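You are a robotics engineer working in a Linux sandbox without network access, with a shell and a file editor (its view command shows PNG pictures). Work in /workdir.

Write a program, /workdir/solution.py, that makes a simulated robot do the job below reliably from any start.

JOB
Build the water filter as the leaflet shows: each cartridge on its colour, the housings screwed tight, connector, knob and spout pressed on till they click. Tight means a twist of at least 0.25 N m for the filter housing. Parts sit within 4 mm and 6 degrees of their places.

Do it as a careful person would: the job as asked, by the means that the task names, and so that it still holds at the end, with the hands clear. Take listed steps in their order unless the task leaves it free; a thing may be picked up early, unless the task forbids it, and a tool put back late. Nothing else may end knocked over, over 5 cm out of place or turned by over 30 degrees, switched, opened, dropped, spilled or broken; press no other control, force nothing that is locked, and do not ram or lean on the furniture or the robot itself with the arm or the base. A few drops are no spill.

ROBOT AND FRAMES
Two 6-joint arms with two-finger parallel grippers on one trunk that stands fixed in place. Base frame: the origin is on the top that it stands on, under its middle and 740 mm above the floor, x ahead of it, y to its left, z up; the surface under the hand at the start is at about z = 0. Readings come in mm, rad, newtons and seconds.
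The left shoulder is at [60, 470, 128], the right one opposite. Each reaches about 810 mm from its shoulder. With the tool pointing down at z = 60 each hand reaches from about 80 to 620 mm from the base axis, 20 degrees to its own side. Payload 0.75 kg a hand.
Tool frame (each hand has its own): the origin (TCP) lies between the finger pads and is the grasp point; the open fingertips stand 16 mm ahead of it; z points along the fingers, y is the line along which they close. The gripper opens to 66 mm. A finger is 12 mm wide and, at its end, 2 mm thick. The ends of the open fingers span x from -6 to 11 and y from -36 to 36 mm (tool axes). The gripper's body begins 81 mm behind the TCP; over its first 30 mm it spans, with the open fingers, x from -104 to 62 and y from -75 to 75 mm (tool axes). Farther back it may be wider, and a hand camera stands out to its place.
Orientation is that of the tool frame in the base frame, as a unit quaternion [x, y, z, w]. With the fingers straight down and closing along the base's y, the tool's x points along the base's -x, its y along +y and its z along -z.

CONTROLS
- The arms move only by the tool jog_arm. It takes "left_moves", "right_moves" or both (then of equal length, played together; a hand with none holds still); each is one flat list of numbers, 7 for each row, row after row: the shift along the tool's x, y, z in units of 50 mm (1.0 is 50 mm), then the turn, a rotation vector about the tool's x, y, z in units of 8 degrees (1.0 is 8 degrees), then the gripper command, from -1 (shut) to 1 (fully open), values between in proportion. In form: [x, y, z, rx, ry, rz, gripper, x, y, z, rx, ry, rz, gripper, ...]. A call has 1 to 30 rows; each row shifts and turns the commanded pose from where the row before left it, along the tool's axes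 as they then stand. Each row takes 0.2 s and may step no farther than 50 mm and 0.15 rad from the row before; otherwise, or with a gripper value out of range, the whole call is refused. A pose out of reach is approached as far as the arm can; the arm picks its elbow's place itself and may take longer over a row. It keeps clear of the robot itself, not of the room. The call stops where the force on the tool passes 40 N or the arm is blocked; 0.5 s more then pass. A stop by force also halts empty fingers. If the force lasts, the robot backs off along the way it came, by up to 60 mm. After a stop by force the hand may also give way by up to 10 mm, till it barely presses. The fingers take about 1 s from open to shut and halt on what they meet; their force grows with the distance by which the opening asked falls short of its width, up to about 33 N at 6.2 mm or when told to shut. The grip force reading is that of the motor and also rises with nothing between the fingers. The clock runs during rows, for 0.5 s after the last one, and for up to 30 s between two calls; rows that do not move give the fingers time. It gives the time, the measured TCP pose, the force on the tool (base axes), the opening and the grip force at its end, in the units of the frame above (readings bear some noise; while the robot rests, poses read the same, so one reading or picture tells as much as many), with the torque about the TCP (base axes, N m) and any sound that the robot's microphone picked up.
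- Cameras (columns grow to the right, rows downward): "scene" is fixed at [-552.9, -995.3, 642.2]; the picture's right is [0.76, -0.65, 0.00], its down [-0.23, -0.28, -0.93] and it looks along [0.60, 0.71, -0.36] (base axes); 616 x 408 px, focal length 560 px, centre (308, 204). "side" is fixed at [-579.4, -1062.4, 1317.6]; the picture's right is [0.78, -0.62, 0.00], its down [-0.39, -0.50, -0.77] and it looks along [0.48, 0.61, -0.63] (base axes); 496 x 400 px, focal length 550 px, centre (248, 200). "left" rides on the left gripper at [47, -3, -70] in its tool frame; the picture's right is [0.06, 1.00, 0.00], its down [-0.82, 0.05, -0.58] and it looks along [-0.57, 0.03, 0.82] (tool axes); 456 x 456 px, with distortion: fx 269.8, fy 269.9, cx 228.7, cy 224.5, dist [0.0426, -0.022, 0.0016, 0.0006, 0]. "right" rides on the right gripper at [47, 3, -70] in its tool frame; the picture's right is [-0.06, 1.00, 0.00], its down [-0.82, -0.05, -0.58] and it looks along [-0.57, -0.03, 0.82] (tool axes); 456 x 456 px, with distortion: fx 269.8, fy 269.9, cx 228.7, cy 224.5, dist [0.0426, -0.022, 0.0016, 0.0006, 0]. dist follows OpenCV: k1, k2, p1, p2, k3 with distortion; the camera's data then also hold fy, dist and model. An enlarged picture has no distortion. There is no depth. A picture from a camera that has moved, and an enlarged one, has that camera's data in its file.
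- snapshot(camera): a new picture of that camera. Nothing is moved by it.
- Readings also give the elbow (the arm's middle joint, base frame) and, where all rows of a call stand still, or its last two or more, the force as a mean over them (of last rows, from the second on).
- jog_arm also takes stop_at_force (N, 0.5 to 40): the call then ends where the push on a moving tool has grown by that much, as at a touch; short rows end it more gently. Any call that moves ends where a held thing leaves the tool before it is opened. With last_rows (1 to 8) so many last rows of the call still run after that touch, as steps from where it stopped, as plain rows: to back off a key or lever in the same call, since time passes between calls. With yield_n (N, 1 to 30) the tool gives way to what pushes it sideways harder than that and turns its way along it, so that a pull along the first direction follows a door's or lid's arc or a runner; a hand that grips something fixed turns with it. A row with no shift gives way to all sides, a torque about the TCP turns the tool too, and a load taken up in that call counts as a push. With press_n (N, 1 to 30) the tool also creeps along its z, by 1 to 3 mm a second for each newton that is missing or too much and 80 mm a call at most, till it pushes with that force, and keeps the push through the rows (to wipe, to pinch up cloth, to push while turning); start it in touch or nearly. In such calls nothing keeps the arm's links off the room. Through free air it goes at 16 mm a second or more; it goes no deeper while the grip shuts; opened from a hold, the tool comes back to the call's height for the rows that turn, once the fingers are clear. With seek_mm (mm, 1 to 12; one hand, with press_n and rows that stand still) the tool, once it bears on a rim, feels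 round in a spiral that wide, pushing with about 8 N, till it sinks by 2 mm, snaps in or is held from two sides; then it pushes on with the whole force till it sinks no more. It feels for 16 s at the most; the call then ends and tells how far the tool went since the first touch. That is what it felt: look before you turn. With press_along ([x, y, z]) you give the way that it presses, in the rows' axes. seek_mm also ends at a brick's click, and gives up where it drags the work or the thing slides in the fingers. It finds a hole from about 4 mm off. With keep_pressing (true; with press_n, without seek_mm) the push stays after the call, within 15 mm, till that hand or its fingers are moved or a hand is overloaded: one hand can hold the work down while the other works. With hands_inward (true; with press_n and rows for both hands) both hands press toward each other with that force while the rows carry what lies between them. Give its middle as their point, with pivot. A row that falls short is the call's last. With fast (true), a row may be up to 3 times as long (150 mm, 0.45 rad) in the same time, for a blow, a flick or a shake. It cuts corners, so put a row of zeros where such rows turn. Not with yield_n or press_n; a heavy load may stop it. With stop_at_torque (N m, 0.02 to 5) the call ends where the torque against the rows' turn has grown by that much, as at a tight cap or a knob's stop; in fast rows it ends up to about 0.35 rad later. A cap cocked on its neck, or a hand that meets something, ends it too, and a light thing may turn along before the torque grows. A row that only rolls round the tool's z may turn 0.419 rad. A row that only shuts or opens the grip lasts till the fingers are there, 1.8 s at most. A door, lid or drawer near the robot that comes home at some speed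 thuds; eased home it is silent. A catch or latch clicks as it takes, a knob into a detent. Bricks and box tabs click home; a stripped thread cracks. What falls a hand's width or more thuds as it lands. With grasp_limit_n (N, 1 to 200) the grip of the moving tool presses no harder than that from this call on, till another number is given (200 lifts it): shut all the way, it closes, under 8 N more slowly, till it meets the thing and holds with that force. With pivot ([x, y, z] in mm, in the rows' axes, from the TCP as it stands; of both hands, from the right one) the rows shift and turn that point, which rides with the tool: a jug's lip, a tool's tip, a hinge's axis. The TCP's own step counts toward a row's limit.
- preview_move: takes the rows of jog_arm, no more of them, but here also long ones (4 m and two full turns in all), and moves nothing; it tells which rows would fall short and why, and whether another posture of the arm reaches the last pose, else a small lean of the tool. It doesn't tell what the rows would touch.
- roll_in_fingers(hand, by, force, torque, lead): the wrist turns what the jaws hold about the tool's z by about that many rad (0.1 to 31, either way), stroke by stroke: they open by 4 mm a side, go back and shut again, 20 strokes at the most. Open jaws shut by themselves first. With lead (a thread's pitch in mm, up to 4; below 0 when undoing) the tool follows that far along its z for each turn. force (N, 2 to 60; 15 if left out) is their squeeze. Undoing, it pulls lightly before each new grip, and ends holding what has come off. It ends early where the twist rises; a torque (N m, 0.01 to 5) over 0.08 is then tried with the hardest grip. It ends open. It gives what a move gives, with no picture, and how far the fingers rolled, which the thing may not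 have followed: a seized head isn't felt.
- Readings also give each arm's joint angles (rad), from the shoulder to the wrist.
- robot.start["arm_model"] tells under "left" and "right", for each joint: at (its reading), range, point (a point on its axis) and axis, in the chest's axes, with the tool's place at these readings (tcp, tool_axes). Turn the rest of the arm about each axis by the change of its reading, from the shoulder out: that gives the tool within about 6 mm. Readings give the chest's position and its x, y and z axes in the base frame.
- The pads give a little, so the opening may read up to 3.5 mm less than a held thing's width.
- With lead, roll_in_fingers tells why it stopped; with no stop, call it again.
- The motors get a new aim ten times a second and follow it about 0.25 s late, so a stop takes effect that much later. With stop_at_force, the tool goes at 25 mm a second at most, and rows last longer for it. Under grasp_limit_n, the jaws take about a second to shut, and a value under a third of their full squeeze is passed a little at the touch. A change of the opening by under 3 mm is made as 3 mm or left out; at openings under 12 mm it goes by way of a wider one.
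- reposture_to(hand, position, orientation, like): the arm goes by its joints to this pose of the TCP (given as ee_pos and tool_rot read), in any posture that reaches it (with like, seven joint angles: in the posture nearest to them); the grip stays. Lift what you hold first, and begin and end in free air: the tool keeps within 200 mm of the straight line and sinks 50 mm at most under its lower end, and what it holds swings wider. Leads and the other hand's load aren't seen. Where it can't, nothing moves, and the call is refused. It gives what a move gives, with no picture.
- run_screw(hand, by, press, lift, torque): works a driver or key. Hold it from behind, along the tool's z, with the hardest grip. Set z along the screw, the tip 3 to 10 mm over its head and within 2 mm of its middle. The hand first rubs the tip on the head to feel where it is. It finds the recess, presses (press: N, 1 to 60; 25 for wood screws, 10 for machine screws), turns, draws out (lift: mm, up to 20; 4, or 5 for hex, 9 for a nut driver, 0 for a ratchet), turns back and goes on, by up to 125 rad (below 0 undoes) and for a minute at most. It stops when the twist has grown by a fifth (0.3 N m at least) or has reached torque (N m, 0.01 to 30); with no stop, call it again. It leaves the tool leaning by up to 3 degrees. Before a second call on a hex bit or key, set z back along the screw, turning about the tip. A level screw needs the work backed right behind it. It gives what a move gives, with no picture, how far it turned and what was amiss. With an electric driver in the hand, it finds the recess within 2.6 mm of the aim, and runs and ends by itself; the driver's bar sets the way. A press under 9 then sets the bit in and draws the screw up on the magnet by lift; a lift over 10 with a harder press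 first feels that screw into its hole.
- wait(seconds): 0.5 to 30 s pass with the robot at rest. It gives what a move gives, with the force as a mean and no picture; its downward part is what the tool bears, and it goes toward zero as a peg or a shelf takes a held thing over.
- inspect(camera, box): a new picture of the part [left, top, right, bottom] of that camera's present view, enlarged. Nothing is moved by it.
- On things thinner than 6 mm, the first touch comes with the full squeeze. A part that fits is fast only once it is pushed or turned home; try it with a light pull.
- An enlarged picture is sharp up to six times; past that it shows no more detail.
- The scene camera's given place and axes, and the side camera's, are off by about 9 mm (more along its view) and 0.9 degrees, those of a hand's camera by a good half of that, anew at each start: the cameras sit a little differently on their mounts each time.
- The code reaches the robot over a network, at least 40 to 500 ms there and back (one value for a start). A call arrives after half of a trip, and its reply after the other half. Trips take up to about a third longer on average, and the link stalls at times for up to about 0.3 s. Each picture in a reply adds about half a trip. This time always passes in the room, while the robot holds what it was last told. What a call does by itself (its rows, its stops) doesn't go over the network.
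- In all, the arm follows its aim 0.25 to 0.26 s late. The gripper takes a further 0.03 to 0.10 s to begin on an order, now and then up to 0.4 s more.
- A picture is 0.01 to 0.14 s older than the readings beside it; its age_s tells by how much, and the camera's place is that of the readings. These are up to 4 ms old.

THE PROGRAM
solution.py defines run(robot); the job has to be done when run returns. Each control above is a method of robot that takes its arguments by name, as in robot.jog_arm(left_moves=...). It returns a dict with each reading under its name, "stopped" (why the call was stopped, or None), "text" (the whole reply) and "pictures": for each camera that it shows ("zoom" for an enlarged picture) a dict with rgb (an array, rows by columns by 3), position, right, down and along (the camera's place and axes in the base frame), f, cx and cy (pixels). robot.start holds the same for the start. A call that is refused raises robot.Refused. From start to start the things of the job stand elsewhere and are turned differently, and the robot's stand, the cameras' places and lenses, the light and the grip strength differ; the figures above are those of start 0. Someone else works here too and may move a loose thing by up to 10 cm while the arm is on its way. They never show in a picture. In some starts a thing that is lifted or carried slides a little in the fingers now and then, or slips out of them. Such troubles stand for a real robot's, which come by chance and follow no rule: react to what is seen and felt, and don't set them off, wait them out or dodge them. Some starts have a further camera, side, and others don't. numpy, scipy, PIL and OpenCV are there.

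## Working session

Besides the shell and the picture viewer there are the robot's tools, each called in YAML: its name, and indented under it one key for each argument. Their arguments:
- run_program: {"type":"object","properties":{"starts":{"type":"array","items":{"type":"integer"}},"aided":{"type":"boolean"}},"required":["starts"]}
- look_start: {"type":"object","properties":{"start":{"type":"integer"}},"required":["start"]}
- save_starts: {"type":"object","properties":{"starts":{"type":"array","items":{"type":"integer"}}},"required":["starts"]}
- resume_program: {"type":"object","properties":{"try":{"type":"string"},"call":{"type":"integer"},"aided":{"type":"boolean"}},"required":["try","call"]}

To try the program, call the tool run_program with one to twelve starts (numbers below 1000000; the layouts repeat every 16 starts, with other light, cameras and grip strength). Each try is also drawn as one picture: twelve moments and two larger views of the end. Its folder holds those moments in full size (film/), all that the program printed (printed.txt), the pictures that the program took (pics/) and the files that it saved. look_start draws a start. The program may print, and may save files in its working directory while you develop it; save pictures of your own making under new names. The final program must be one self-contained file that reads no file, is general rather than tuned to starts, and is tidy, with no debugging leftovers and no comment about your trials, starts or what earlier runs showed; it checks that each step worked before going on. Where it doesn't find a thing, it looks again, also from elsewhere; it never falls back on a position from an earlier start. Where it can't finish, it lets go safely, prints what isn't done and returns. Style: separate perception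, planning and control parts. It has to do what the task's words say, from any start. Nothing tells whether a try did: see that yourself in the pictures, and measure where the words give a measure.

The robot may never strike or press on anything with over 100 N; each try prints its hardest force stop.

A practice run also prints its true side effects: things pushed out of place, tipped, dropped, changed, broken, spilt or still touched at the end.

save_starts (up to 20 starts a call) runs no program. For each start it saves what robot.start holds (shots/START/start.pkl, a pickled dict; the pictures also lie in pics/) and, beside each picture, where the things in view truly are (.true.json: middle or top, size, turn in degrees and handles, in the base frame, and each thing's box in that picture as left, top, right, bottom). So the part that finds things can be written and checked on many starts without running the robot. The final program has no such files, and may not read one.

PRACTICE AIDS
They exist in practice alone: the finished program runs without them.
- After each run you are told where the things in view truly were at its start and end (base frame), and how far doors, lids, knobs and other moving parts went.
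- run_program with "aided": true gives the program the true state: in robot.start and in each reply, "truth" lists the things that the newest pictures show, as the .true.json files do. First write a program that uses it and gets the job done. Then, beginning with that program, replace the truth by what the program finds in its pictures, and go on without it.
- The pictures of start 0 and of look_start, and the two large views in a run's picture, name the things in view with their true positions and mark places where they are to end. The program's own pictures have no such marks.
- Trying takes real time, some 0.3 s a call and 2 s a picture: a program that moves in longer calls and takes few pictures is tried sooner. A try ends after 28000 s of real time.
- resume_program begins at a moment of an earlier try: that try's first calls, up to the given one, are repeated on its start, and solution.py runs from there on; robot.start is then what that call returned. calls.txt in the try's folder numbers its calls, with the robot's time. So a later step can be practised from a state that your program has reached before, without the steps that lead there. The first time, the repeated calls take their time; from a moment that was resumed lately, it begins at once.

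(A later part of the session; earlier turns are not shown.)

run_program:
  starts: [48,49,51,52,53,54,55,56,57,61,62,63]
  aided: true

```text
start 48: the program ran to its end; ended at 1752 s after 1285 calls; force stops 0; side effects: none; picture: runs/047_start48/film.png
truly, at the start (base frame, mm): filter base middle [147.0, 206.0, 29.0], turned 28.0 degrees; sealing ring middle [269.0, 399.0, 17.0], turned -91.0 degrees; sediment cartridge middle [238.0, 536.0, 48.0], turned 106.0 degrees; sealing ring middle [359.0, 397.0, 17.0], turned -91.0 degrees; carbon cartridge middle [190.0, 375.0, 48.0], turned -101.0 degrees; sealing ring middle [449.0, 395.0, 17.0], turned -91.0 degrees; mineral cartridge middle [499.0, 523.0, 48.0], turned 85.0 degrees; filter housing middle [141.0, -276.0, 28.0], turned 56.0 degrees; filter housing middle [233.0, 10.0, 28.0], turned 174.0 degrees; filter housing middle [308.0, -140.0, 28.0], turned 174.0 degrees; hose connector middle [466.0, 70.0, 10.0], turned 80.0 degrees; flow knob middle [130.0, -153.0, 11.0], turned -31.0 degrees; filter spout middle [430.0, -269.0, 85.0], turned -19.0 degrees; valve shroud middle [370.0, -495.0, 14.0], turned -90.0 degrees; valve shroud middle [370.0, -400.0, 14.0], turned -90.0 degrees; blue cross handle middle [265.0, -505.0, 14.0], turned -30.0 degrees
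truly, at the end (base frame, mm): filter base middle [146.0, 208.0, 29.0], turned 27.0 degrees; sealing ring middle [205.0, 237.0, 37.0], turned 154.0 degrees; sediment cartridge middle [53.0, 160.0, 82.0], turned -137.0 degrees; sealing ring middle [54.0, 159.0, 37.0], turned -110.0 degrees; carbon cartridge middle [128.0, 198.0, 82.0], turned -59.0 degrees; sealing ring middle [128.0, 199.0, 37.0], turned -67.0 degrees; mineral cartridge middle [204.0, 237.0, 82.0], turned 51.0 degrees; filter housing middle [204.0, 237.0, 90.0], turned 24.0 degrees; filter housing middle [128.0, 198.0, 90.0], turned -85.0 degrees; filter housing middle [53.0, 160.0, 90.0], turned -85.0 degrees; hose connector middle [-2.0, 131.0, 61.0], turned -98.0 degrees; flow knob middle [277.0, 248.0, 51.0], turned -101.0 degrees; filter spout middle [295.0, 271.0, 116.0], turned 27.0 degrees; blue cross handle middle [265.0, -505.0, 14.0], turned -30.0 degrees; valve shroud middle [370.0, -495.0, 14.0], turned -90.0 degrees; red cross handle middle [265.0, -405.0, 14.0], turned -70.0 degrees
filter housing: it isn't where it was
hose connector: it can't be made out from close by
filter spout: the fingers met something on their way
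filter spout: it has gone from its place
DONE calls 1284 real 2281

start 49: the program ran to its end; ended at 1177 s after 991 calls; force stops 0; side effects: none; picture: runs/047_start49/film.png
truly, at the start (base frame, mm): filter base middle [295.0, -50.0, 29.0], turned -90.0 degrees; sealing ring middle [171.0, 287.0, 17.0], turned -105.0 degrees; sediment cartridge middle [437.0, 168.0, 48.0], turned 62.0 degrees; sealing ring middle [258.0, 264.0, 17.0], turned -105.0 degrees; carbon cartridge middle [199.0, 411.0, 48.0], turned -20.0 degrees; sealing ring middle [345.0, 240.0, 17.0], turned -105.0 degrees; mineral cartridge middle [162.0, 17.0, 48.0], turned 79.0 degrees; filter housing middle [411.0, -209.0, 28.0], turned 127.0 degrees; filter housing middle [101.0, -170.0, 28.0], turned 165.0 degrees; filter housing middle [513.0, -409.0, 28.0], turned -176.0 degrees; hose connector middle [260.0, -320.0, 10.0], turned 161.0 degrees; flow knob middle [155.0, -328.0, 11.0], turned 45.0 degrees; filter spout middle [385.0, -392.0, 85.0], turned -25.0 degrees; filter leaflet middle [589.0, 6.0, 133.0], turned -90.0 degrees; ribbed board middle [258.0, 264.0, 7.0], turned -105.0 degrees; spout holder middle [355.0, -362.0, 13.0], turned -85.0 degrees
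truly, at the end (base frame, mm): filter base middle [292.0, -53.0, 29.0], turned -90.0 degrees; sealing ring middle [292.0, 52.0, 37.0], turned 150.0 degrees; sediment cartridge middle [293.0, 51.0, 82.0], turned -14.0 degrees; sealing ring middle [292.0, -119.0, 37.0], turned 91.0 degrees; carbon cartridge middle [293.0, -32.0, 82.0], turned -95.0 degrees; sealing ring middle [292.0, -33.0, 37.0], turned 60.0 degrees; mineral cartridge middle [292.0, -118.0, 82.0], turned 124.0 degrees; filter housing middle [292.0, 52.0, 90.0], turned 174.0 degrees; filter housing middle [292.0, -33.0, 90.0], turned -171.0 degrees; filter housing middle [292.0, -118.0, 90.0], turned -52.0 degrees; hose connector middle [292.0, 114.0, 61.0], turned -179.0 degrees; flow knob middle [269.0, -188.0, 51.0], turned -120.0 degrees; filter spout middle [281.0, -215.0, 116.0], turned -89.0 degrees; red cross handle middle [265.0, -605.0, 14.0], turned -70.0 degrees; blue cross handle middle [265.0, -705.0, 14.0], turned -30.0 degrees; valve shroud middle [370.0, -600.0, 14.0], turned -90.0 degrees
DONE calls 990 real 1735

start 51: the program ran to its end; ended at 1451 s after 1068 calls; force stops 0; side effects: none; picture: runs/047_start51/film.png
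truly, at the start (base frame, mm): filter base middle [295.0, 50.0, 29.0], turned -90.0 degrees; sealing ring middle [184.0, 354.0, 17.0], turned -93.0 degrees; sediment cartridge middle [458.0, 473.0, 48.0], turned 139.0 degrees; sealing ring middle [274.0, 350.0, 17.0], turned -93.0 degrees; carbon cartridge middle [131.0, 250.0, 48.0], turned 101.0 degrees; sealing ring middle [364.0, 345.0, 17.0], turned -93.0 degrees; mineral cartridge middle [446.0, 275.0, 48.0], turned 49.0 degrees; filter housing middle [233.0, -371.0, 28.0], turned -117.0 degrees; filter housing middle [446.0, -166.0, 28.0], turned 78.0 degrees; filter housing middle [430.0, 106.0, 28.0], turned 121.0 degrees; hose connector middle [209.0, -84.0, 10.0], turned 137.0 degrees; flow knob middle [457.0, -64.0, 11.0], turned -126.0 degrees; filter spout middle [504.0, -369.0, 85.0], turned -41.0 degrees; ribbed board middle [274.0, 350.0, 7.0], turned -93.0 degrees; filter leaflet middle [609.0, 50.0, 133.0], turned -90.0 degrees; spout holder middle [483.0, -333.0, 13.0], turned -101.0 degrees
truly, at the end (base frame, mm): filter base middle [295.0, 49.0, 29.0], turned -90.0 degrees; sealing ring middle [296.0, -16.0, 37.0], turned 89.0 degrees; sediment cartridge middle [295.0, 154.0, 82.0], turned 4.0 degrees; sealing ring middle [296.0, 68.0, 37.0], turned -61.0 degrees; carbon cartridge middle [295.0, 69.0, 82.0], turned -34.0 degrees; sealing ring middle [296.0, 153.0, 37.0], turned -180.0 degrees; mineral cartridge middle [295.0, -16.0, 82.0], turned -25.0 degrees; filter housing middle [295.0, -16.0, 90.0], turned -72.0 degrees; filter housing middle [295.0, 154.0, 90.0], turned -52.0 degrees; filter housing middle [295.0, 69.0, 90.0], turned 172.0 degrees; hose connector middle [296.0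, 216.0, 62.0], turned 35.0 degrees; flow knob middle [270.0, -86.0, 51.0], turned -75.0 degrees; filter spout middle [283.0, -113.0, 116.0], turned -90.0 degrees; blue cross handle middle [265.0, -605.0, 14.0], turned -30.0 degrees; red cross handle middle [265.0, -505.0, 14.0], turned -70.0 degrees; valve shroud middle [370.0, -595.0, 14.0], turned -90.0 degrees
flow knob: it can't be made out from close by
DONE calls 1067 real 1919

start 52: the program ran to its end; ended at 1838 s after 1433 calls; force stops 0; side effects: none; picture: runs/047_start52/film.png
truly, at the start (base frame, mm): filter base middle [229.0, 16.0, 29.0], turned -92.0 degrees; sealing ring middle [139.0, 297.0, 17.0], turned -90.0 degrees; sediment cartridge middle [286.0, 429.0, 48.0], turned -148.0 degrees; sealing ring middle [229.0, 296.0, 17.0], turned -90.0 degrees; carbon cartridge middle [373.0, 195.0, 48.0], turned 48.0 degrees; sealing ring middle [319.0, 295.0, 17.0], turned -90.0 degrees; mineral cartridge middle [347.0, 105.0, 48.0], turned 16.0 degrees; filter housing middle [227.0, -268.0, 28.0], turned -24.0 degrees; filter housing middle [243.0, -390.0, 28.0], turned 167.0 degrees; filter housing middle [79.0, -208.0, 28.0], turned 142.0 degrees; hose connector middle [325.0, -49.0, 10.0], turned -135.0 degrees; flow knob middle [324.0, -129.0, 11.0], turned -109.0 degrees; filter spout middle [421.0, -422.0, 85.0], turned -45.0 degrees; filter leaflet middle [559.0, -51.0, 133.0], turned -92.0 degrees; ribbed board middle [229.0, 296.0, 7.0], turned -90.0 degrees; spout holder middle [403.0, -385.0, 13.0], turned -105.0 degrees
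truly, at the end (base frame, mm): filter base middle [228.0, 16.0, 29.0], turned -92.0 degrees; sealing ring middle [230.0, 121.0, 37.0], turned 150.0 degrees; sediment cartridge middle [230.0, 121.0, 82.0], turned -149.0 degrees; sealing ring middle [227.0, -49.0, 37.0], turned -153.0 degrees; carbon cartridge middle [228.0, 36.0, 82.0], turned -103.0 degrees; sealing ring middle [228.0, 36.0, 37.0], turned 105.0 degrees; mineral cartridge middle [226.0, -49.0, 82.0], turned -120.0 degrees; filter housing middle [228.0, 36.0, 90.0], turned -58.0 degrees; filter housing middle [226.0, -49.0, 90.0], turned -157.0 degrees; filter housing middle [231.0, 121.0, 90.0], turned -143.0 degrees; hose connector middle [232.0, 183.0, 61.0], turned 62.0 degrees; flow knob middle [200.0, -118.0, 51.0], turned -64.0 degrees; filter spout middle [212.0, -145.0, 116.0], turned -92.0 degrees; blue cross handle middle [215.0, -655.0, 14.0], turned -30.0 degrees; valve shroud middle [320.0, -645.0, 14.0], turned -90.0 degrees; red cross handle middle [215.0, -555.0, 14.0], turned -70.0 degrees
filter housing: it has gone from its place
hose connector: it doesn't go into its place
DONE calls 1432 real 2454

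start 53: the program ran to its end; ended at 1921 s after 1196 calls; force stops 0; side effects: none; picture: runs/047_start53/film.png
truly, at the start (base frame, mm): filter base middle [238.0, 85.0, 29.0], turned 48.0 degrees; sealing ring middle [262.0, 341.0, 17.0], turned -98.0 degrees; sediment cartridge middle [210.0, 469.0, 48.0], turned 15.0 degrees; sealing ring middle [351.0, 328.0, 17.0], turned -98.0 degrees; carbon cartridge middle [460.0, 81.0, 48.0], turned 82.0 degrees; sealing ring middle [440.0, 315.0, 17.0], turned -98.0 degrees; mineral cartridge middle [148.0, 316.0, 48.0], turned 38.0 degrees; filter housing middle [247.0, -386.0, 28.0], turned -150.0 degrees; filter housing middle [384.0, -185.0, 28.0], turned 20.0 degrees; filter housing middle [189.0, -168.0, 28.0], turned -96.0 degrees; hose connector middle [460.0, -311.0, 10.0], turned -59.0 degrees; flow knob middle [468.0, -381.0, 11.0], turned -42.0 degrees; filter spout middle [322.0, -324.0, 85.0], turned -30.0 degrees; ribbed board middle [351.0, 328.0, 7.0], turned -98.0 degrees; spout holder middle [295.0, -292.0, 13.0], turned -89.0 degrees; filter leaflet middle [611.0, 47.0, 133.0], turned -91.0 degrees
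truly, at the end (base frame, mm): filter base middle [236.0, 86.0, 29.0], turned 47.0 degrees; sealing ring middle [223.0, 72.0, 37.0], turned 118.0 degrees; sediment cartridge middle [166.0, 8.0, 82.0], turned 93.0 degrees; sealing ring middle [281.0, 134.0, 37.0], turned 72.0 degrees; carbon cartridge middle [223.0, 71.0, 82.0], turned 24.0 degrees; sealing ring middle [166.0, 9.0, 37.0], turned -110.0 degrees; mineral cartridge middle [281.0, 133.0, 82.0], turned -34.0 degrees; filter housing middle [165.0, 9.0, 90.0], turned -31.0 degrees; filter housing middle [280.0, 134.0, 90.0], turned -81.0 degrees; filter housing middle [223.0, 71.0, 90.0], turned -47.0 degrees; hose connector middle [123.0, -37.0, 61.0], turned -71.0 degrees; flow knob middle [345.0, 169.0, 51.0], turned 62.0 degrees; filter spout middle [354.0, 197.0, 116.0], turned 47.0 degrees; blue cross handle middle [265.0, -605.0, 14.0], turned -30.0 degrees; red cross handle middle [265.0, -505.0, 14.0], turned -70.0 degrees; valve shroud middle [370.0, -595.0, 14.0], turned -90.0 degrees
DONE calls 1195 real 2429

start 54: the program ran to its end; ended at 1423 s after 1101 calls; force stops 0; side effects: none; picture: runs/047_start54/film.png
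truly, at the start (base frame, mm): filter base middle [312.0, 49.0, 29.0], turned -94.0 degrees; sealing ring middle [270.0, 300.0, 17.0], turned -91.0 degrees; sediment cartridge middle [180.0, 370.0, 48.0], turned -119.0 degrees; sealing ring middle [360.0, 299.0, 17.0], turned -91.0 degrees; carbon cartridge middle [307.0, 398.0, 48.0], turned -52.0 degrees; sealing ring middle [450.0, 298.0, 17.0], turned -91.0 degrees; mineral cartridge middle [374.0, 434.0, 48.0], turned 59.0 degrees; filter housing middle [106.0, -252.0, 28.0], turned -17.0 degrees; filter housing middle [141.0, -47.0, 28.0], turned -105.0 degrees; filter housing middle [428.0, -298.0, 28.0], turned 29.0 degrees; hose connector middle [353.0, -232.0, 10.0], turned 2.0 degrees; flow knob middle [431.0, 37.0, 11.0], turned 101.0 degrees; filter spout middle [319.0, -308.0, 85.0], turned -35.0 degrees; ribbed board middle [360.0, 299.0, 7.0], turned -91.0 degrees; spout holder middle [295.0, -274.0, 13.0], turned -95.0 degrees; filter leaflet middle [606.0, 91.0, 133.0], turned -89.0 degrees
truly, at the end (base frame, mm): filter base middle [312.0, 48.0, 29.0], turned -94.0 degrees; sealing ring middle [320.0, 153.0, 37.0], turned 144.0 degrees; sediment cartridge middle [319.0, 152.0, 82.0], turned -19.0 degrees; sealing ring middle [307.0, -17.0, 37.0], turned 15.0 degrees; carbon cartridge middle [313.0, 68.0, 82.0], turned -142.0 degrees; sealing ring middle [313.0, 68.0, 37.0], turned 114.0 degrees; mineral cartridge middle [307.0, -16.0, 82.0], turned 40.0 degrees; filter housing middle [313.0, 68.0, 90.0], turned 168.0 degrees; filter housing middle [307.0, -17.0, 90.0], turned -82.0 degrees; filter housing middle [319.0, 153.0, 90.0], turned -56.0 degrees; hose connector middle [323.0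, 215.0, 62.0], turned 74.0 degrees; flow knob middle [279.0, -85.0, 51.0], turned 69.0 degrees; filter spout middle [289.0, -114.0, 116.0], turned -92.0 degrees; blue cross handle middle [265.0, -605.0, 14.0], turned -30.0 degrees; valve shroud middle [370.0, -595.0, 14.0], turned -90.0 degrees; red cross handle middle [265.0, -505.0, 14.0], turned -70.0 degrees
DONE calls 1100 real 2026

start 55: the program ran to its end; ended at 1635 s after 1540 calls; force stops 0; side effects: none; picture: runs/047_start55/film.png
truly, at the start (base frame, mm): filter base middle [277.0, 73.0, 29.0], turned -91.0 degrees; sealing ring middle [219.0, 319.0, 17.0], turned -88.0 degrees; sediment cartridge middle [426.0, 185.0, 48.0], turned -62.0 degrees; sealing ring middle [309.0, 323.0, 17.0], turned -88.0 degrees; carbon cartridge middle [325.0, 453.0, 48.0], turned -66.0 degrees; sealing ring middle [399.0, 326.0, 17.0], turned -88.0 degrees; mineral cartridge middle [239.0, 400.0, 48.0], turned -166.0 degrees; filter housing middle [392.0, -128.0, 28.0], turned 56.0 degrees; filter housing middle [385.0, 61.0, 28.0], turned -81.0 degrees; filter housing middle [529.0, -133.0, 28.0], turned 171.0 degrees; hose connector middle [372.0, -202.0, 10.0], turned 150.0 degrees; flow knob middle [191.0, -323.0, 11.0], turned 2.0 degrees; filter spout middle [379.0, -327.0, 85.0], turned -34.0 degrees; ribbed board middle [309.0, 323.0, 7.0], turned -88.0 degrees; spout holder middle [354.0, -294.0, 13.0], turned -93.0 degrees; filter leaflet middle [579.0, 163.0, 133.0], turned -92.0 degrees
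truly, at the end (base frame, mm): filter base middle [262.0, 82.0, 29.0], turned -87.0 degrees; sealing ring middle [260.0, 101.0, 37.0], turned -54.0 degrees; sediment cartridge middle [257.0, 186.0, 82.0], turned -149.0 degrees; sealing ring middle [256.0, 187.0, 37.0], turned 48.0 degrees; carbon cartridge middle [261.0, 101.0, 82.0], turned 177.0 degrees; sealing ring middle [266.0, 17.0, 37.0], turned -41.0 degrees; mineral cartridge middle [266.0, 16.0, 82.0], turned -59.0 degrees; filter housing middle [266.0, 17.0, 90.0], turned -48.0 degrees; filter housing middle [261.0, 102.0, 90.0], turned 177.0 degrees; filter housing middle [256.0, 186.0, 90.0], turned 14.0 degrees; hose connector middle [252.0, 248.0, 61.0], turned -165.0 degrees; flow knob middle [246.0, -54.0, 51.0], turned 36.0 degrees; filter spout middle [260.0, -82.0, 116.0], turned -85.0 degrees; blue cross handle middle [265.0, -605.0, 14.0], turned -30.0 degrees; valve shroud middle [370.0, -595.0, 14.0], turned -90.0 degrees; red cross handle middle [265.0, -505.0, 14.0], turned -70.0 degrees
hose connector: it doesn't go into its place
hose connector: it doesn't go into its place
DONE calls 1538 real 2328

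start 56: the program ran to its end; ended at 1357 s after 1042 calls; force stops 0; side effects: none; picture: runs/047_start56/film.png
truly, at the start (base frame, mm): filter base middle [275.0, -36.0, 29.0], turned -90.0 degrees; sealing ring middle [315.0, 235.0, 17.0], turned -92.0 degrees; sediment cartridge middle [369.0, 24.0, 48.0], turned -137.0 degrees; sealing ring middle [405.0, 232.0, 17.0], turned -92.0 degrees; carbon cartridge middle [334.0, 339.0, 48.0], turned -42.0 degrees; sealing ring middle [495.0, 229.0, 17.0], turned -92.0 degrees; mineral cartridge middle [462.0, 37.0, 48.0], turned 52.0 degrees; filter housing middle [230.0, -432.0, 28.0], turned 90.0 degrees; filter housing middle [431.0, -211.0, 28.0], turned 156.0 degrees; filter housing middle [428.0, -73.0, 28.0], turned 154.0 degrees; hose connector middle [186.0, -201.0, 10.0], turned -97.0 degrees; flow knob middle [122.0, -238.0, 11.0], turned -83.0 degrees; filter spout middle [478.0, -480.0, 85.0], turned -57.0 degrees; spout holder middle [468.0, -440.0, 13.0], turned -116.0 degrees; ribbed board middle [405.0, 232.0, 7.0], turned -92.0 degrees; filter leaflet middle [613.0, -38.0, 133.0], turned -91.0 degrees
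truly, at the end (base frame, mm): filter base middle [275.0, -36.0, 29.0], turned -90.0 degrees; sealing ring middle [274.0, 68.0, 37.0], turned 115.0 degrees; sediment cartridge middle [275.0, 69.0, 82.0], turned 72.0 degrees; sealing ring middle [276.0, -16.0, 37.0], turned 90.0 degrees; carbon cartridge middle [275.0, -16.0, 82.0], turned -42.0 degrees; sealing ring middle [275.0, -100.0, 37.0], turned 103.0 degrees; mineral cartridge middle [276.0, -100.0, 82.0], turned 81.0 degrees; filter housing middle [274.0, 69.0, 90.0], turned -97.0 degrees; filter housing middle [275.0, -16.0, 90.0], turned 171.0 degrees; filter housing middle [276.0, -101.0, 90.0], turned -51.0 degrees; hose connector middle [274.0, 131.0, 61.0], turned 20.0 degrees; flow knob middle [252.0, -171.0, 51.0], turned -98.0 degrees; filter spout middle [265.0, -198.0, 116.0], turned -89.0 degrees; red cross handle middle [265.0, -605.0, 14.0], turned -70.0 degrees; blue cross handle middle [265.0, -705.0, 14.0], turned -30.0 degrees; valve shroud middle [370.0, -600.0, 14.0], turned -90.0 degrees
DONE calls 1041 real 1947

start 57: the program ran to its end; ended at 1931 s after 1280 calls; force stops 0; side effects: none; picture: runs/047_start57/film.png
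truly, at the start (base frame, mm): filter base middle [211.0, 67.0, 29.0], turned -121.0 degrees; sealing ring middle [226.0, 325.0, 17.0], turned -85.0 degrees; sediment cartridge middle [528.0, 416.0, 48.0], turned -67.0 degrees; sealing ring middle [316.0, 332.0, 17.0], turned -85.0 degrees; carbon cartridge middle [418.0, 423.0, 48.0], turned 58.0 degrees; sealing ring middle [406.0, 340.0, 17.0], turned -85.0 degrees; mineral cartridge middle [293.0, 453.0, 48.0], turned -151.0 degrees; filter housing middle [387.0, -414.0, 28.0], turned 156.0 degrees; filter housing middle [201.0, -201.0, 28.0], turned 132.0 degrees; filter housing middle [164.0, -336.0, 28.0], turned 130.0 degrees; hose connector middle [491.0, -270.0, 10.0], turned 76.0 degrees; flow knob middle [444.0, -29.0, 11.0], turned -30.0 degrees; filter spout middle [384.0, -317.0, 85.0], turned -22.0 degrees; ribbed board middle [316.0, 332.0, 7.0], turned -85.0 degrees; spout holder middle [353.0, -290.0, 13.0], turned -82.0 degrees; filter leaflet middle [594.0, 25.0, 133.0], turned -88.0 degrees
truly, at the end (base frame, mm): filter base middle [211.0, 67.0, 29.0], turned -121.0 degrees; sealing ring middle [222.0, 84.0, 37.0], turned 111.0 degrees; sediment cartridge middle [264.0, 158.0, 82.0], turned -158.0 degrees; sealing ring middle [178.0, 12.0, 37.0], turned 20.0 degrees; carbon cartridge middle [221.0, 84.0, 82.0], turned -84.0 degrees; sealing ring middle [265.0, 158.0, 37.0], turned -22.0 degrees; mineral cartridge middle [178.0, 12.0, 82.0], turned 88.0 degrees; filter housing middle [265.0, 158.0, 90.0], turned 59.0 degrees; filter housing middle [221.0, 85.0, 90.0], turned -37.0 degrees; filter housing middle [178.0, 11.0, 90.0], turned -67.0 degrees; hose connector middle [297.0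, 211.0, 61.0], turned -29.0 degrees; flow knob middle [121.0, -36.0, 51.0], turned -61.0 degrees; filter spout middle [119.0, -65.0, 116.0], turned -123.0 degrees; blue cross handle middle [265.0, -605.0, 14.0], turned -30.0 degrees; valve shroud middle [370.0, -595.0, 14.0], turned -90.0 degrees; red cross handle middle [265.0, -505.0, 14.0], turned -70.0 degrees
filter housing: the right arm stopped: stopped in row 1 (right hand): 
filter housing: it isn't where it was
DONE calls 1279 real 2248

start 61: the program ran to its end; ended at 1636 s after 1432 calls; force stops 0; side effects: none; picture: runs/047_start61/film.png
truly, at the start (base frame, mm): filter base middle [278.0, -20.0, 29.0], turned -87.0 degrees; sealing ring middle [159.0, 254.0, 17.0], turned -96.0 degrees; sediment cartridge middle [397.0, 448.0, 48.0], turned -103.0 degrees; sealing ring middle [248.0, 244.0, 17.0], turned -96.0 degrees; carbon cartridge middle [246.0, 420.0, 48.0], turned -170.0 degrees; sealing ring middle [338.0, 234.0, 17.0], turned -96.0 degrees; mineral cartridge middle [167.0, 376.0, 48.0], turned 95.0 degrees; filter housing middle [468.0, -291.0, 28.0], turned -134.0 degrees; filter housing middle [105.0, -306.0, 28.0], turned 20.0 degrees; filter housing middle [116.0, -138.0, 28.0], turned 179.0 degrees; hose connector middle [380.0, -94.0, 10.0], turned -149.0 degrees; flow knob middle [232.0, -443.0, 11.0], turned 103.0 degrees; filter spout middle [327.0, -325.0, 85.0], turned -19.0 degrees; ribbed board middle [248.0, 244.0, 7.0], turned -96.0 degrees; spout holder middle [295.0, -299.0, 13.0], turned -79.0 degrees; filter leaflet middle [559.0, 42.0, 133.0], turned -91.0 degrees
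truly, at the end (base frame, mm): filter base middle [275.0, -23.0, 29.0], turned -87.0 degrees; sealing ring middle [275.0, -3.0, 37.0], turned -84.0 degrees; sediment cartridge middle [270.0, 82.0, 82.0], turned -175.0 degrees; sealing ring middle [278.0, -87.0, 37.0], turned 72.0 degrees; carbon cartridge middle [275.0, -3.0, 82.0], turned 73.0 degrees; sealing ring middle [269.0, 82.0, 37.0], turned 107.0 degrees; mineral cartridge middle [279.0, -87.0, 82.0], turned -96.0 degrees; filter housing middle [274.0, -3.0, 90.0], turned 133.0 degrees; filter housing middle [270.0, 82.0, 90.0], turned 177.0 degrees; filter housing middle [279.0, -87.0, 90.0], turned -50.0 degrees; hose connector middle [266.0, 144.0, 61.0], turned -22.0 degrees; flow knob middle [258.0, -159.0, 51.0], turned -74.0 degrees; filter spout middle [272.0, -185.0, 116.0], turned -86.0 degrees; blue cross handle middle [215.0, -655.0, 14.0], turned -30.0 degrees; valve shroud middle [320.0, -645.0, 14.0], turned -90.0 degrees; red cross handle middle [215.0, -555.0, 14.0], turned -70.0 degrees
hose connector: it doesn't go into its place
DONE calls 1430 real 2331

start 62: the program ran to its end; ended at 1688 s after 1124 calls; force stops 0; side effects: none; picture: runs/047_start62/film.png
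truly, at the start (base frame, mm): filter base middle [153.0, -58.0, 29.0], turned 96.0 degrees; sealing ring middle [166.0, 224.0, 17.0], turned -72.0 degrees; sediment cartridge middle [363.0, 104.0, 48.0], turned -2.0 degrees; sealing ring middle [252.0, 252.0, 17.0], turned -72.0 degrees; carbon cartridge middle [474.0, 366.0, 48.0], turned -19.0 degrees; sealing ring middle [337.0, 281.0, 17.0], turned -72.0 degrees; mineral cartridge middle [312.0, 415.0, 48.0], turned 107.0 degrees; filter housing middle [311.0, -256.0, 28.0], turned -76.0 degrees; filter housing middle [430.0, -130.0, 28.0], turned -7.0 degrees; filter housing middle [335.0, -38.0, 28.0], turned 144.0 degrees; hose connector middle [401.0, -398.0, 10.0], turned -110.0 degrees; flow knob middle [387.0, -212.0, 11.0], turned 87.0 degrees; filter spout middle [478.0, -469.0, 85.0], turned -11.0 degrees; ribbed board middle [252.0, 252.0, 7.0], turned -72.0 degrees; filter leaflet middle [609.0, -38.0, 133.0], turned -88.0 degrees; spout holder middle [443.0, -448.0, 13.0], turned -71.0 degrees
truly, at the end (base frame, mm): filter base middle [152.0, -60.0, 29.0], turned 95.0 degrees; sealing ring middle [146.0, 5.0, 37.0], turned -122.0 degrees; sediment cartridge middle [162.0, -164.0, 82.0], turned -10.0 degrees; sealing ring middle [162.0, -164.0, 37.0], turned 67.0 degrees; carbon cartridge middle [154.0, -80.0, 82.0], turned -133.0 degrees; sealing ring middle [155.0, -79.0, 37.0], turned -17.0 degrees; mineral cartridge middle [146.0, 5.0, 82.0], turned -81.0 degrees; filter housing middle [162.0, -164.0, 90.0], turned -31.0 degrees; filter housing middle [146.0, 5.0, 90.0], turned -105.0 degrees; filter housing middle [154.0, -79.0, 90.0], turned 9.0 degrees; hose connector middle [168.0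, -226.0, 61.0], turned 23.0 degrees; flow knob middle [164.0, 77.0, 51.0], turned -84.0 degrees; filter spout middle [149.0, 102.0, 116.0], turned 95.0 degrees; red cross handle middle [265.0, -605.0, 14.0], turned -70.0 degrees; blue cross handle middle [265.0, -705.0, 14.0], turned -30.0 degrees; valve shroud middle [370.0, -600.0, 14.0], turned -90.0 degrees
hose connector: the fingers met something on their way
DONE calls 1123 real 2118

start 63: the program ran to its end; ended at 1507 s after 1154 calls; force stops 0; side effects: none; picture: runs/047_start63/film.png
truly, at the start (base frame, mm): filter base middle [183.0, 61.0, 29.0], turned 91.0 degrees; sealing ring middle [195.0, 366.0, 17.0], turned -100.0 degrees; sediment cartridge middle [343.0, 201.0, 48.0], turned -149.0 degrees; sealing ring middle [284.0, 350.0, 17.0], turned -100.0 degrees; carbon cartridge middle [545.0, 422.0, 48.0], turned 83.0 degrees; sealing ring middle [372.0, 333.0, 17.0], turned -100.0 degrees; mineral cartridge middle [379.0, 127.0, 48.0], turned 124.0 degrees; filter housing middle [53.0, -208.0, 28.0], turned -158.0 degrees; filter housing middle [273.0, -271.0, 28.0], turned -36.0 degrees; filter housing middle [96.0, -317.0, 28.0], turned -19.0 degrees; hose connector middle [495.0, -216.0, 10.0], turned 145.0 degrees; flow knob middle [331.0, -115.0, 11.0], turned 158.0 degrees; filter spout middle [422.0, -285.0, 85.0], turned -39.0 degrees; spout holder middle [400.0, -250.0, 13.0], turned -99.0 degrees; ribbed board middle [284.0, 350.0, 7.0], turned -100.0 degrees; filter leaflet middle [602.0, 128.0, 133.0], turned -92.0 degrees
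truly, at the end (base frame, mm): filter base middle [183.0, 62.0, 29.0], turned 91.0 degrees; sealing ring middle [181.0, 127.0, 37.0], turned -24.0 degrees; sediment cartridge middle [186.0, -42.0, 82.0], turned 122.0 degrees; sealing ring middle [185.0, -43.0, 37.0], turned 93.0 degrees; carbon cartridge middle [184.0, 42.0, 82.0], turned 69.0 degrees; sealing ring middle [183.0, 42.0, 37.0], turned -70.0 degrees; mineral cartridge middle [182.0, 127.0, 82.0], turned 65.0 degrees; filter housing middle [186.0, -43.0, 90.0], turned -82.0 degrees; filter housing middle [184.0, 42.0, 90.0], turned -22.0 degrees; filter housing middle [181.0, 127.0, 90.0], turned -91.0 degrees; hose connector middle [187.0, -104.0, 61.0], turned -3.0 degrees; flow knob middle [204.0, 198.0, 51.0], turned 63.0 degrees; filter spout middle [190.0, 224.0, 116.0], turned 90.0 degrees; blue cross handle middle [265.0, -605.0, 14.0], turned -30.0 degrees; valve shroud middle [370.0, -595.0, 14.0], turned -90.0 degrees; red cross handle middle [265.0, -505.0, 14.0], turned -70.0 degrees
flow knob: it can't be made out from close by
DONE calls 1153 real 1986
```

```bash
cd /workdir; ls; wc -l src/*; ls dev; ls runs | tail -20
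```

```text
dev
pics
runs
shots
solution.py
src
start0
   206 src/a_geometry.py
   124 src/b_robot_model.py
   227 src/c_part_models.py
   247 src/d_fitting.py
    68 src/e_calibration.py
   189 src/f_finding.py
   128 src/f_scene.py
   173 src/f_tracking.py
   426 src/g_planning.py
   216 src/h_arm_control.py
   137 src/i_workcell.py
   395 src/j_job.py
  2536 total
a_tmp.py
build.sh
c1.py
cal.pkl
cal3.pkl
common.py
e1.py
e10.py
e11.py
e12.py
e13.py
e13b.py
e14.py
e15.py
e16.py
e17.py
e2.py
e3.py
e4.py
e5.py
e6.py
e7.py
e8.py
e9.py
log.py
mk.sh
p_servo.py
replay.py
t1.py
t10.py
t11.py
t12.py
t13.py
t14.py
t15.py
t16.py
t17.py
t18.py
t19.py
t2.py
t20.py
t21.py
t22.py
t23.py
t24.py
t3.py
t4.py
t5.py
t6.py
t7.py
t8.py
t9.py
t_base0.py
t_cal3.py
t_cal4.py
t_cover.py
t_err.py
t_err2.py
t_geo0.py
t_geo1.py
t_geo2.py
t_geo3.py
t_geo4.py
t_geo5.py
t_hand.py
t_kin.py
t_kin2.py
t_lay.py
t_parts.py
t_stiff.py
x_cal.py
x_fit.py
x_lib.py
x_ring.py
039_start47
040_start43
041_start0
042_start0
043_start0
044_start36
045_start38
046_start34
047_start48
047_start49
047_start51
047_start52
047_start53
047_start54
047_start55
047_start56
047_start57
047_start61
047_start62
047_start63
```

```bash
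cd /workdir; cat src/j_job.py
```

```text
# ======================================================================
# Control: the job
# ======================================================================

ATTEMPTS = 10
RING_TILT = 8 * DEG
# A part that is a little off its seat slides in under this push (N), and doesn't yet slip in the fingers.
PROBE = 14.0
TIGHT, WRIST_TRAVEL = 0.4, 2.8
# Where to try a seat: along the camera's line of sight, where it is least sure, and across it.
SEARCH_OFFSETS = [(0, 0), (1.7, 0), (-1.7, 0), (0, 1.3), (0, -1.3), (3.4, 0), (-3.4, 0)]


@dataclass
class Progress:
    """How far the present step has got, and what has gone wrong in it."""
    failures: list = field(default_factory=list)
    last_seen: np.ndarray = None
    is_placed: bool = False
    misplaced: Thing = None
    presses: int = 0
    screwed: float = 0.0


class Job:
    """Takes the parts to their places, one step of the leaflet after the other."""

    def __init__(self, robot):
        self.cell = Workcell(robot)
        self.scene = self.cell.scene
        self.arm = self.cell.arms[0]
        self.progress = Progress()

    def do(self, step):
        self.progress = Progress()
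        self.persist(self.fit, step)
        if step.kind is HOUSING:
            self.persist(self.tighten, step)

    def persist(self, action, step):
        """Repeat the action, setting things right after each trouble, till it says that it is done."""
        for _ in range(ATTEMPTS):
            try:
                if action(step):
                    return
            except Trouble as trouble:
                print(f"{step.kind.name}: {trouble}")
                self.recover()
        raise Trouble(f"the {step.kind.name} didn't get into its place")

    def fit(self, step):
        if not self.progress.is_placed:
            self.bring(step)
        return self.progress.is_placed and (step.clicks or self.check(step))

    def bring(self, step):
        """Take a part for the step to the base, or else to a place from which that can be done."""
        progress, scene = self.progress, self.scene
        if not scene.of_kind(step.kind) or progress.last_seen is not None:
            progress.misplaced = self.cell.search(step.kind, progress.last_seen)
            progress.last_seen = None
        things = [progress.misplaced] if progress.misplaced in scene.things else scene.of_kind(step.kind)
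        if not things:
            raise Trouble("there is none to be seen")
        transfer = plan_step(self.cell.linkages, scene, step, things, progress.failures)
        if not np.isfinite(transfer.cost):
            self.doubt(things[0], "no hand can take it from there to its place")
        progress.failures.append(transfer)
        self.pick(transfer)
        if transfer.table_pose is not None:
            self.set_down(transfer.table_pose)
            progress.failures.pop()
            return
        for onward in transfer.passes:
            self.pass_on(onward)
        self.insert(step)

    def approach(self, transfer):
        """Bring the open fingers around the thing, correcting by what the camera sees on the way."""
        arm = self.arm = self.cell.arm_of(transfer.linkage)
        thing, grip = transfer.thing, transfer.grip
        planned = thing.pose = thing.pose @ transfer.turn
        arm.jaws = jaw_opening(grip)
        self.cell.go(arm, arm.linkage.readings_for(planned @ grip.tool @ shift(z=-STANDOFF)))
        if not track(self.scene, thing, arm.view(), False):
            self.doubt(thing, "it has gone from its place")
        moved = difference(thing.pose @ grip.tool, planned @ grip.tool)
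        if np.linalg.norm(moved[:3]) > 22 or np.linalg.norm(moved[3:]) > 20 * DEG:
            self.progress.failures.clear()
            raise Trouble("it isn't where it was")
        stroke = Stroke(arm, (thing.pose @ grip.tool)[:3, 2], thing.pose @ grip.tool, PADS)
        if stroke.run_to(38, 16, within=2.5):
            if not track(self.scene, thing, arm.view(thing.middle, 1.5 * thing.kind.size + 20), True):
                stroke.back_out(STANDOFF)
                self.doubt(thing, "it can't be made out from close by")
            stroke.goal = thing.pose @ grip.tool
            stroke.run_to(0, 7, 8, within=1.2)
        if stroke.push > 4:
            stroke.relax(2)
        if stroke.left > min(0.6 * grip.width, 8):
            stroke.back_out(STANDOFF)
            raise Trouble("the fingers met something on their way")
        return stroke

    def doubt(self, thing, reason):
        """Give up the attempt, and have the thing looked for anew."""
        self.scene.things.remove(thing)
        self.progress.last_seen = thing.middle
        self.progress.failures.clear()
        raise Trouble(reason)

    def grasp(self, transfer):
        thing, grip = transfer.thing, transfer.grip
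        stroke = self.approach(transfer)
        arm = self.arm
        held = inverse(arm.tool) @ thing.pose
        arm.set_jaws(0)
        if abs(arm.opening + 0.8 - grip.width) > min(4.5, 0.45 * grip.width):
            arm.set_jaws(jaw_opening(grip))
            stroke.back_out(STANDOFF)
            raise Trouble("the fingers didn't close on it")
        self.scene.things.remove(thing)
        arm.load = Load(thing.kind, grip, shift(y=-(held @ grip.tool)[1, 3]) @ held)

    def pick(self, transfer):
        self.grasp(transfer)
        arm = self.arm
        if not Stroke(arm, UP, shift(z=LIFT) @ arm.tool, arm.load.pose[:3, 3]).leave(7):
            raise Trouble("it doesn't come free")

    def pass_on(self, onward):
        """Hold the load out, and take it with the other hand."""
        giver, scene = self.arm, self.scene
        joints, transfer = plan_meeting(self.cell.linkages, giver.linkage, giver.load, onward, scene.obstacles())
        self.cell.go(giver, joints)
        for last_try in (False, False, True):
            track_load(scene, giver.view(), giver.load)
            transfer.thing = Thing(giver.load.kind, giver.tool @ giver.load.pose)
            scene.things.append(transfer.thing)
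            try:
                self.grasp(transfer)
                break
            except Trouble:
                scene.things = [thing for thing in scene.things if thing is not transfer.thing]
                self.arm, self.progress.last_seen = giver, None
                giver.set_jaws(0)
                if last_try:
                    raise
        self.let_go(giver)

    def hover(self, part_pose, heights):
        """Carry the part over a pose, which it gives back turned as suits the hand."""
        arm, obstacles = self.arm, self.scene.obstacles()
        part_pose = best_turn(arm.linkage, arm.load, part_pose, obstacles, heights[-1])
        self.cell.go(arm, highest_hover(arm.linkage, part_pose @ inverse(arm.load.pose), heights, arm.balls(), obstacles))
        return part_pose

    def let_go(self, arm, stroke=None):
        """Take the push off, open the fingers and draw them back."""
        grip, arm.load = arm.load.grip, None
        if stroke and stroke.push > 3:
            stroke.relax(2)
        arm.set_jaws(jaw_opening(grip))
        withdraw(arm, STANDOFF)

    def set_down(self, table_pose):
        arm, load = self.arm, self.arm.load
        table_pose = self.hover(table_pose, [LIFT])
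        track_load(self.scene, arm.view(), load)
        table_pose = aligned(load.kind, table_pose, arm.tool @ load.pose)
        stroke = Stroke(arm, -UP, table_pose @ inverse(load.pose), carry(load.pose, load.kind.middle))
        stroke.run_to(7, 10)
        stroke.run_to(-9, 2.5, 6, is_guided=True)
        self.scene.things.append(Thing(load.kind, table_pose))
        self.let_go(arm, stroke)

    def sight(self, step, is_close):
        """See how the base stands and how the part sits in the fingers; False if the base isn't where it was."""
        arm, scene = self.arm, self.scene
        seat = carry(scene.base.pose @ step.pose(step.mouth), [0, 0, 10])
        view = arm.view(seat, 110 if step.kind in (KNOB, CONNECTOR, SPOUT) else 150) if is_close else arm.view()
        sees_base = track_base(scene, view, arm.load, seat if is_close else None)
        # The hand that holds the spout sees little of its foot and its arch.
        if not (step.kind is SPOUT and (sees_base or is_close) and self.witness(step)):
            track_load(scene, view, arm.load)
        return sees_base

    def witness(self, step):
        """See with the other hand how the spout stands over its seat; False if that can't be seen."""
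        arm, scene = self.arm, self.scene
        seat = carry(scene.base.pose @ step.pose(step.mouth), [0, 0, -10])
        views = self.cell.witness_views(arm, np.vstack([seat, carry(arm.tool @ arm.load.pose, SPOUT_LANDMARKS)]))
        return bool(views) and witness_load(scene, views, arm.tool, arm.load, seat)

    def seat_goal(self, step, offset=(0, 0)):
        """The pose of the tool that has the part where it is to be let go."""
        arm, load = self.arm, self.arm.load
        seat = aligned(step.kind, self.scene.base.pose @ step.pose(step.let_go), arm.tool @ load.pose)
        across = unit(arm.tool[:3, 1] * [1, 1, 0])
        seat[:3, 3] += offset[0] * np.cross(across, UP) + offset[1] * across
        if step.kind is RING:
            wall = load.grip.tool[1, 3]
            seat = seat @ shift(y=wall + 0.8 * np.sign(wall)) @ about(0, np.sign(wall) * RING_TILT) @ shift(y=-wall)
        return seat @ inverse(load.pose)

    def insert(self, step):
        arm, scene = self.arm, self.scene
        depth, free = step.mouth - step.let_go, step.clear - step.let_go
        heights = [free + more for more in (70, 45) if sees_seat(arm.linkage, step, arm.load.grip, step.clear + more)]
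        for has_looked_about in (False, True):
            self.hover(scene.base.pose @ step.pose(step.let_go), heights + [free + HOVER])
            if self.sight(step, False) or has_looked_about:
                break
            self.cell.find_base()
        stroke = Stroke(arm, -scene.base.pose[:3, 2], self.seat_goal(step), arm.load.pose[:3, 3])
        if step.kind is HOUSING and not (stroke.run_to(free + 6, 14, within=1.5) and stroke.run_to(depth + 25, 12, 9)):
            stroke.back_out(free + HOVER)
            raise Trouble("it doesn't pass over the cartridge")
        for offset in SEARCH_OFFSETS:
            stroke.run_to(depth + (16 if step.kind is RING else 10), 14, within=1.5)
            self.sight(step, True)
            stroke.goal, stroke.point = self.seat_goal(step, offset), arm.load.pose[:3, 3]
            if self.enter(step, stroke):
                self.progress.is_placed = True
                scene.mount(step, step.rest)
                return self.let_go(arm, stroke)
            arm.load.was_pushed = True
            stroke.back_out(max(depth + 18, stroke.left + 10))
        stroke.back_out(free + HOVER)
        raise Trouble("it doesn't go into its place")

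    def enter(self, step, stroke):
        """Lead the part from just over its seat to where it is let go; False if it sticks on the way."""
        arm, depth = self.arm, step.mouth - step.let_go
        if step.kind is RING:
            stroke.run_to(7, 2.5, 7, within=0.6)
            stroke.run_to(0, 2, 6, within=0.6)
            return stroke.left < 3
        arm.has_clicked = False
        try:
            stroke.run_to(depth + 3, 2.5, 7, within=0.7)
            stroke.run_to(depth - 3, 2, 4)
            if stroke.run_to(max(0.4 * depth, 2.5), 2.5, min(step.push, PROBE), is_guided=True):
                stroke.press(step.push)
        except Trouble:
            if not arm.has_clicked:
                raise
        # A housing has much play on its collar, and how high it is in the fingers is hard to see.
        return arm.has_clicked if step.clicks else stroke.left < (20 if step.kind is HOUSING else 3.5)

    def look_at_seat(self, step, height):
        """Where the part is, in the frame of its seat at that height; None if it isn't to be seen about there."""
        scene, kind = self.scene, step.kind
        middle, size = carry(scene.base.pose @ step.pose(height), kind.middle), 1.3 * kind.size + 70
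        for look in range(3):
            scene.mount(step, height)
            views = self.cell.views_around(middle, look, size)[-1:] if look else [self.arm.view(middle, size)]
            for view in views:
                track_base(scene, view, None, None if look else middle)
            scene.mount(step, None)
            offset = seated_pose(scene, step, views, height)
            if is_seated(offset) or (look and offset is not None):
                break
        return offset

    def check(self, step):
        """Look whether the part sits in its place. If not, help it in, or note where it is to be taken anew."""
        progress, scene = self.progress, self.scene
        offset = self.look_at_seat(step, step.rest)
        seat = scene.base.pose @ step.pose(step.rest)
        if is_seated(offset):
            progress.misplaced = None
        elif step.kind is RING and hangs_on_collar(offset) and progress.presses < 3:
            progress.presses += 1
            self.press_ring(step, offset)
            return False
        elif offset is not None:
            progress.misplaced = Thing(step.kind, seat @ offset)
            scene.things.append(progress.misplaced)
        else:
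            progress.misplaced = self.cell.search(step.kind, seat[:3, 3])
            if not progress.misplaced:
                print(f"The {step.kind.name} can't be made out in its place, but it is nowhere else.")
        progress.is_placed = progress.misplaced is None
        scene.mount(step, step.rest if progress.is_placed else None)
        return progress.is_placed

    def come_from_above(self, tools, opening):
        """Hover with open fingers over the best of these poses on the base. Gives that pose, and the stroke to it."""
        scene = self.scene
        linkage, tool = plan_from_above(self.cell.linkages, scene.base.pose @ tools, opening, scene.obstacles())
        arm = self.arm = self.cell.arm_of(linkage)
        place = inverse(scene.base.pose) @ tool
        arm.jaws = opening
        self.cell.go(arm, highest_hover(linkage, tool, [70, 45], arm.balls(), scene.obstacles()))
        if not track_base(scene, arm.view(), None):
            self.cell.find_base()
            raise Trouble("the base isn't where it was")
        return place, Stroke(arm, -scene.base.pose[:3, 2], scene.base.pose @ place, np.zeros(3))

    def press_ring(self, step, offset):
        """Wipe a ring that hangs askew down its collar, with a fingertip on its high side."""
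        scene = self.scene
        high_side = step.pose(step.home) @ about(2, np.arctan2(-offset[1, 2], -offset[0, 2]))
        place, stroke = self.come_from_above(high_side @ about(2, np.array([90, -90]) * DEG) @ PRESSING_GRIP.tool,
                                             PRESSING_GRIP.width)
        stroke.run_to(32, 12, within=1.5)
        mouth = carry(scene.base.pose, (*step.at, COLLAR_TOP))
        track_base(scene, self.arm.view(mouth, 150), None, mouth)
        stroke.goal = scene.base.pose @ shift(*-2 * high_side[:3, 0]) @ place
        stroke.run_to(24, 3, 6, within=0.6)
        stroke.run_to(1, 2, 5)
        if stroke.left > 3:
            stroke.goal = scene.base.pose @ shift(*high_side[:3, 0]) @ place
            for _ in range(3):
                stroke.step(0)
            stroke.run_to(1, 2, 9)
        stroke.back_out(STANDOFF)

    def tighten(self, step):
        """Take the housing from above and screw it down till it is tight."""
        _, stroke = self.come_from_above(step.pose(step.rest) @ AZIMUTHS @ SCREWING_GRIP.tool, FULL_OPENING)
        if not (stroke.run_to(33, 12, within=1.5) and stroke.run_to(0, 8, 8, within=0.8)):
            raise Trouble("the fingers don't get around it")
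        is_tight = self.screw()
        self.arm.roll(0.0, 0.4)
        withdraw(self.arm, 60)
        if is_tight and self.progress.screwed < THREAD_LENGTH - 2.5:
            is_tight = is_seated(self.look_at_seat(step, step.home))
        self.scene.mount(step, step.home if is_tight else step.rest)
        return is_tight

    def screw(self):
        """Turn the housing stroke by stroke: briskly down its thread, slowly where it may get tight. Ends open."""
        arm = self.arm
        for _ in range(6):
            arm.roll(-WRIST_TRAVEL, 0.4)
            arm.set_jaws(0)
            if abs(arm.opening - SCREWING_GRIP.width) > 5:
                raise Trouble("the fingers didn't close on it")
            is_tight = False
            while arm.aim[5] < WRIST_TRAVEL - 0.01 and not is_tight:
                start, brisk = arm.aim[5], THREAD_LENGTH - 2.0 - self.progress.screwed
                span = min(WRIST_TRAVEL - start, np.clip(brisk, 1.4, 2.8))
                is_tight = arm.twist(start + span, 0.3 if brisk >= span else 0.05, TIGHT)
                self.progress.screwed += arm.aim[5] - start
                if not is_tight:
                    arm.nudge(np.zeros(3), -UP * THREAD_PITCH * span / (2 * np.pi))
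            arm.set_jaws(FULL_OPENING)
            if is_tight:
                arm.renew_aim(arm.joints)
                return True
        return False

    def recover(self):
        """Get the hand into free air, and what it still holds onto the table."""
        arm = self.arm
        for _ in range(3):
            try:
                if arm.load and not arm.is_holding:
                    arm.load, self.progress.last_seen = None, carry(arm.tool, PADS)
                if not arm.load:
                    arm.set_jaws(arm.jaws or min(arm.opening + 20, FULL_OPENING))
                if min(clearances(arm.linkage, arm.joints, arm.balls(), self.scene.obstacles())) < 25:
                    Stroke(arm, UP, shift(z=LIFT) @ arm.tool, PADS).leave(7)
                if arm.load:
                    self.set_down(plan_put_away(arm.linkage, arm.load, arm.tool, self.scene.obstacles()))
                return
            except Trouble as trouble:
                print(trouble)

    def finish(self):
        """Let go of what is still held, and take the hands out of the way."""
        if self.arm.load:
            self.recover()
        for arm in sorted(self.cell.arms, key=lambda arm: arm is not self.arm):
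            try:
                self.cell.park(arm)
            except Trouble as trouble:
                print(trouble)


def run(robot):
    job, to_do = Job(robot), list(STEPS)
    try:
        job.cell.survey()
        while to_do:
            job.do(to_do[0])
            to_do.pop(0)
    except Trouble as trouble:
        print(f"Given up: {trouble}.")
    job.finish()
    print("Not done: " + ", ".join(step.kind.name for step in to_do) if to_do else "The filter is built.")
```

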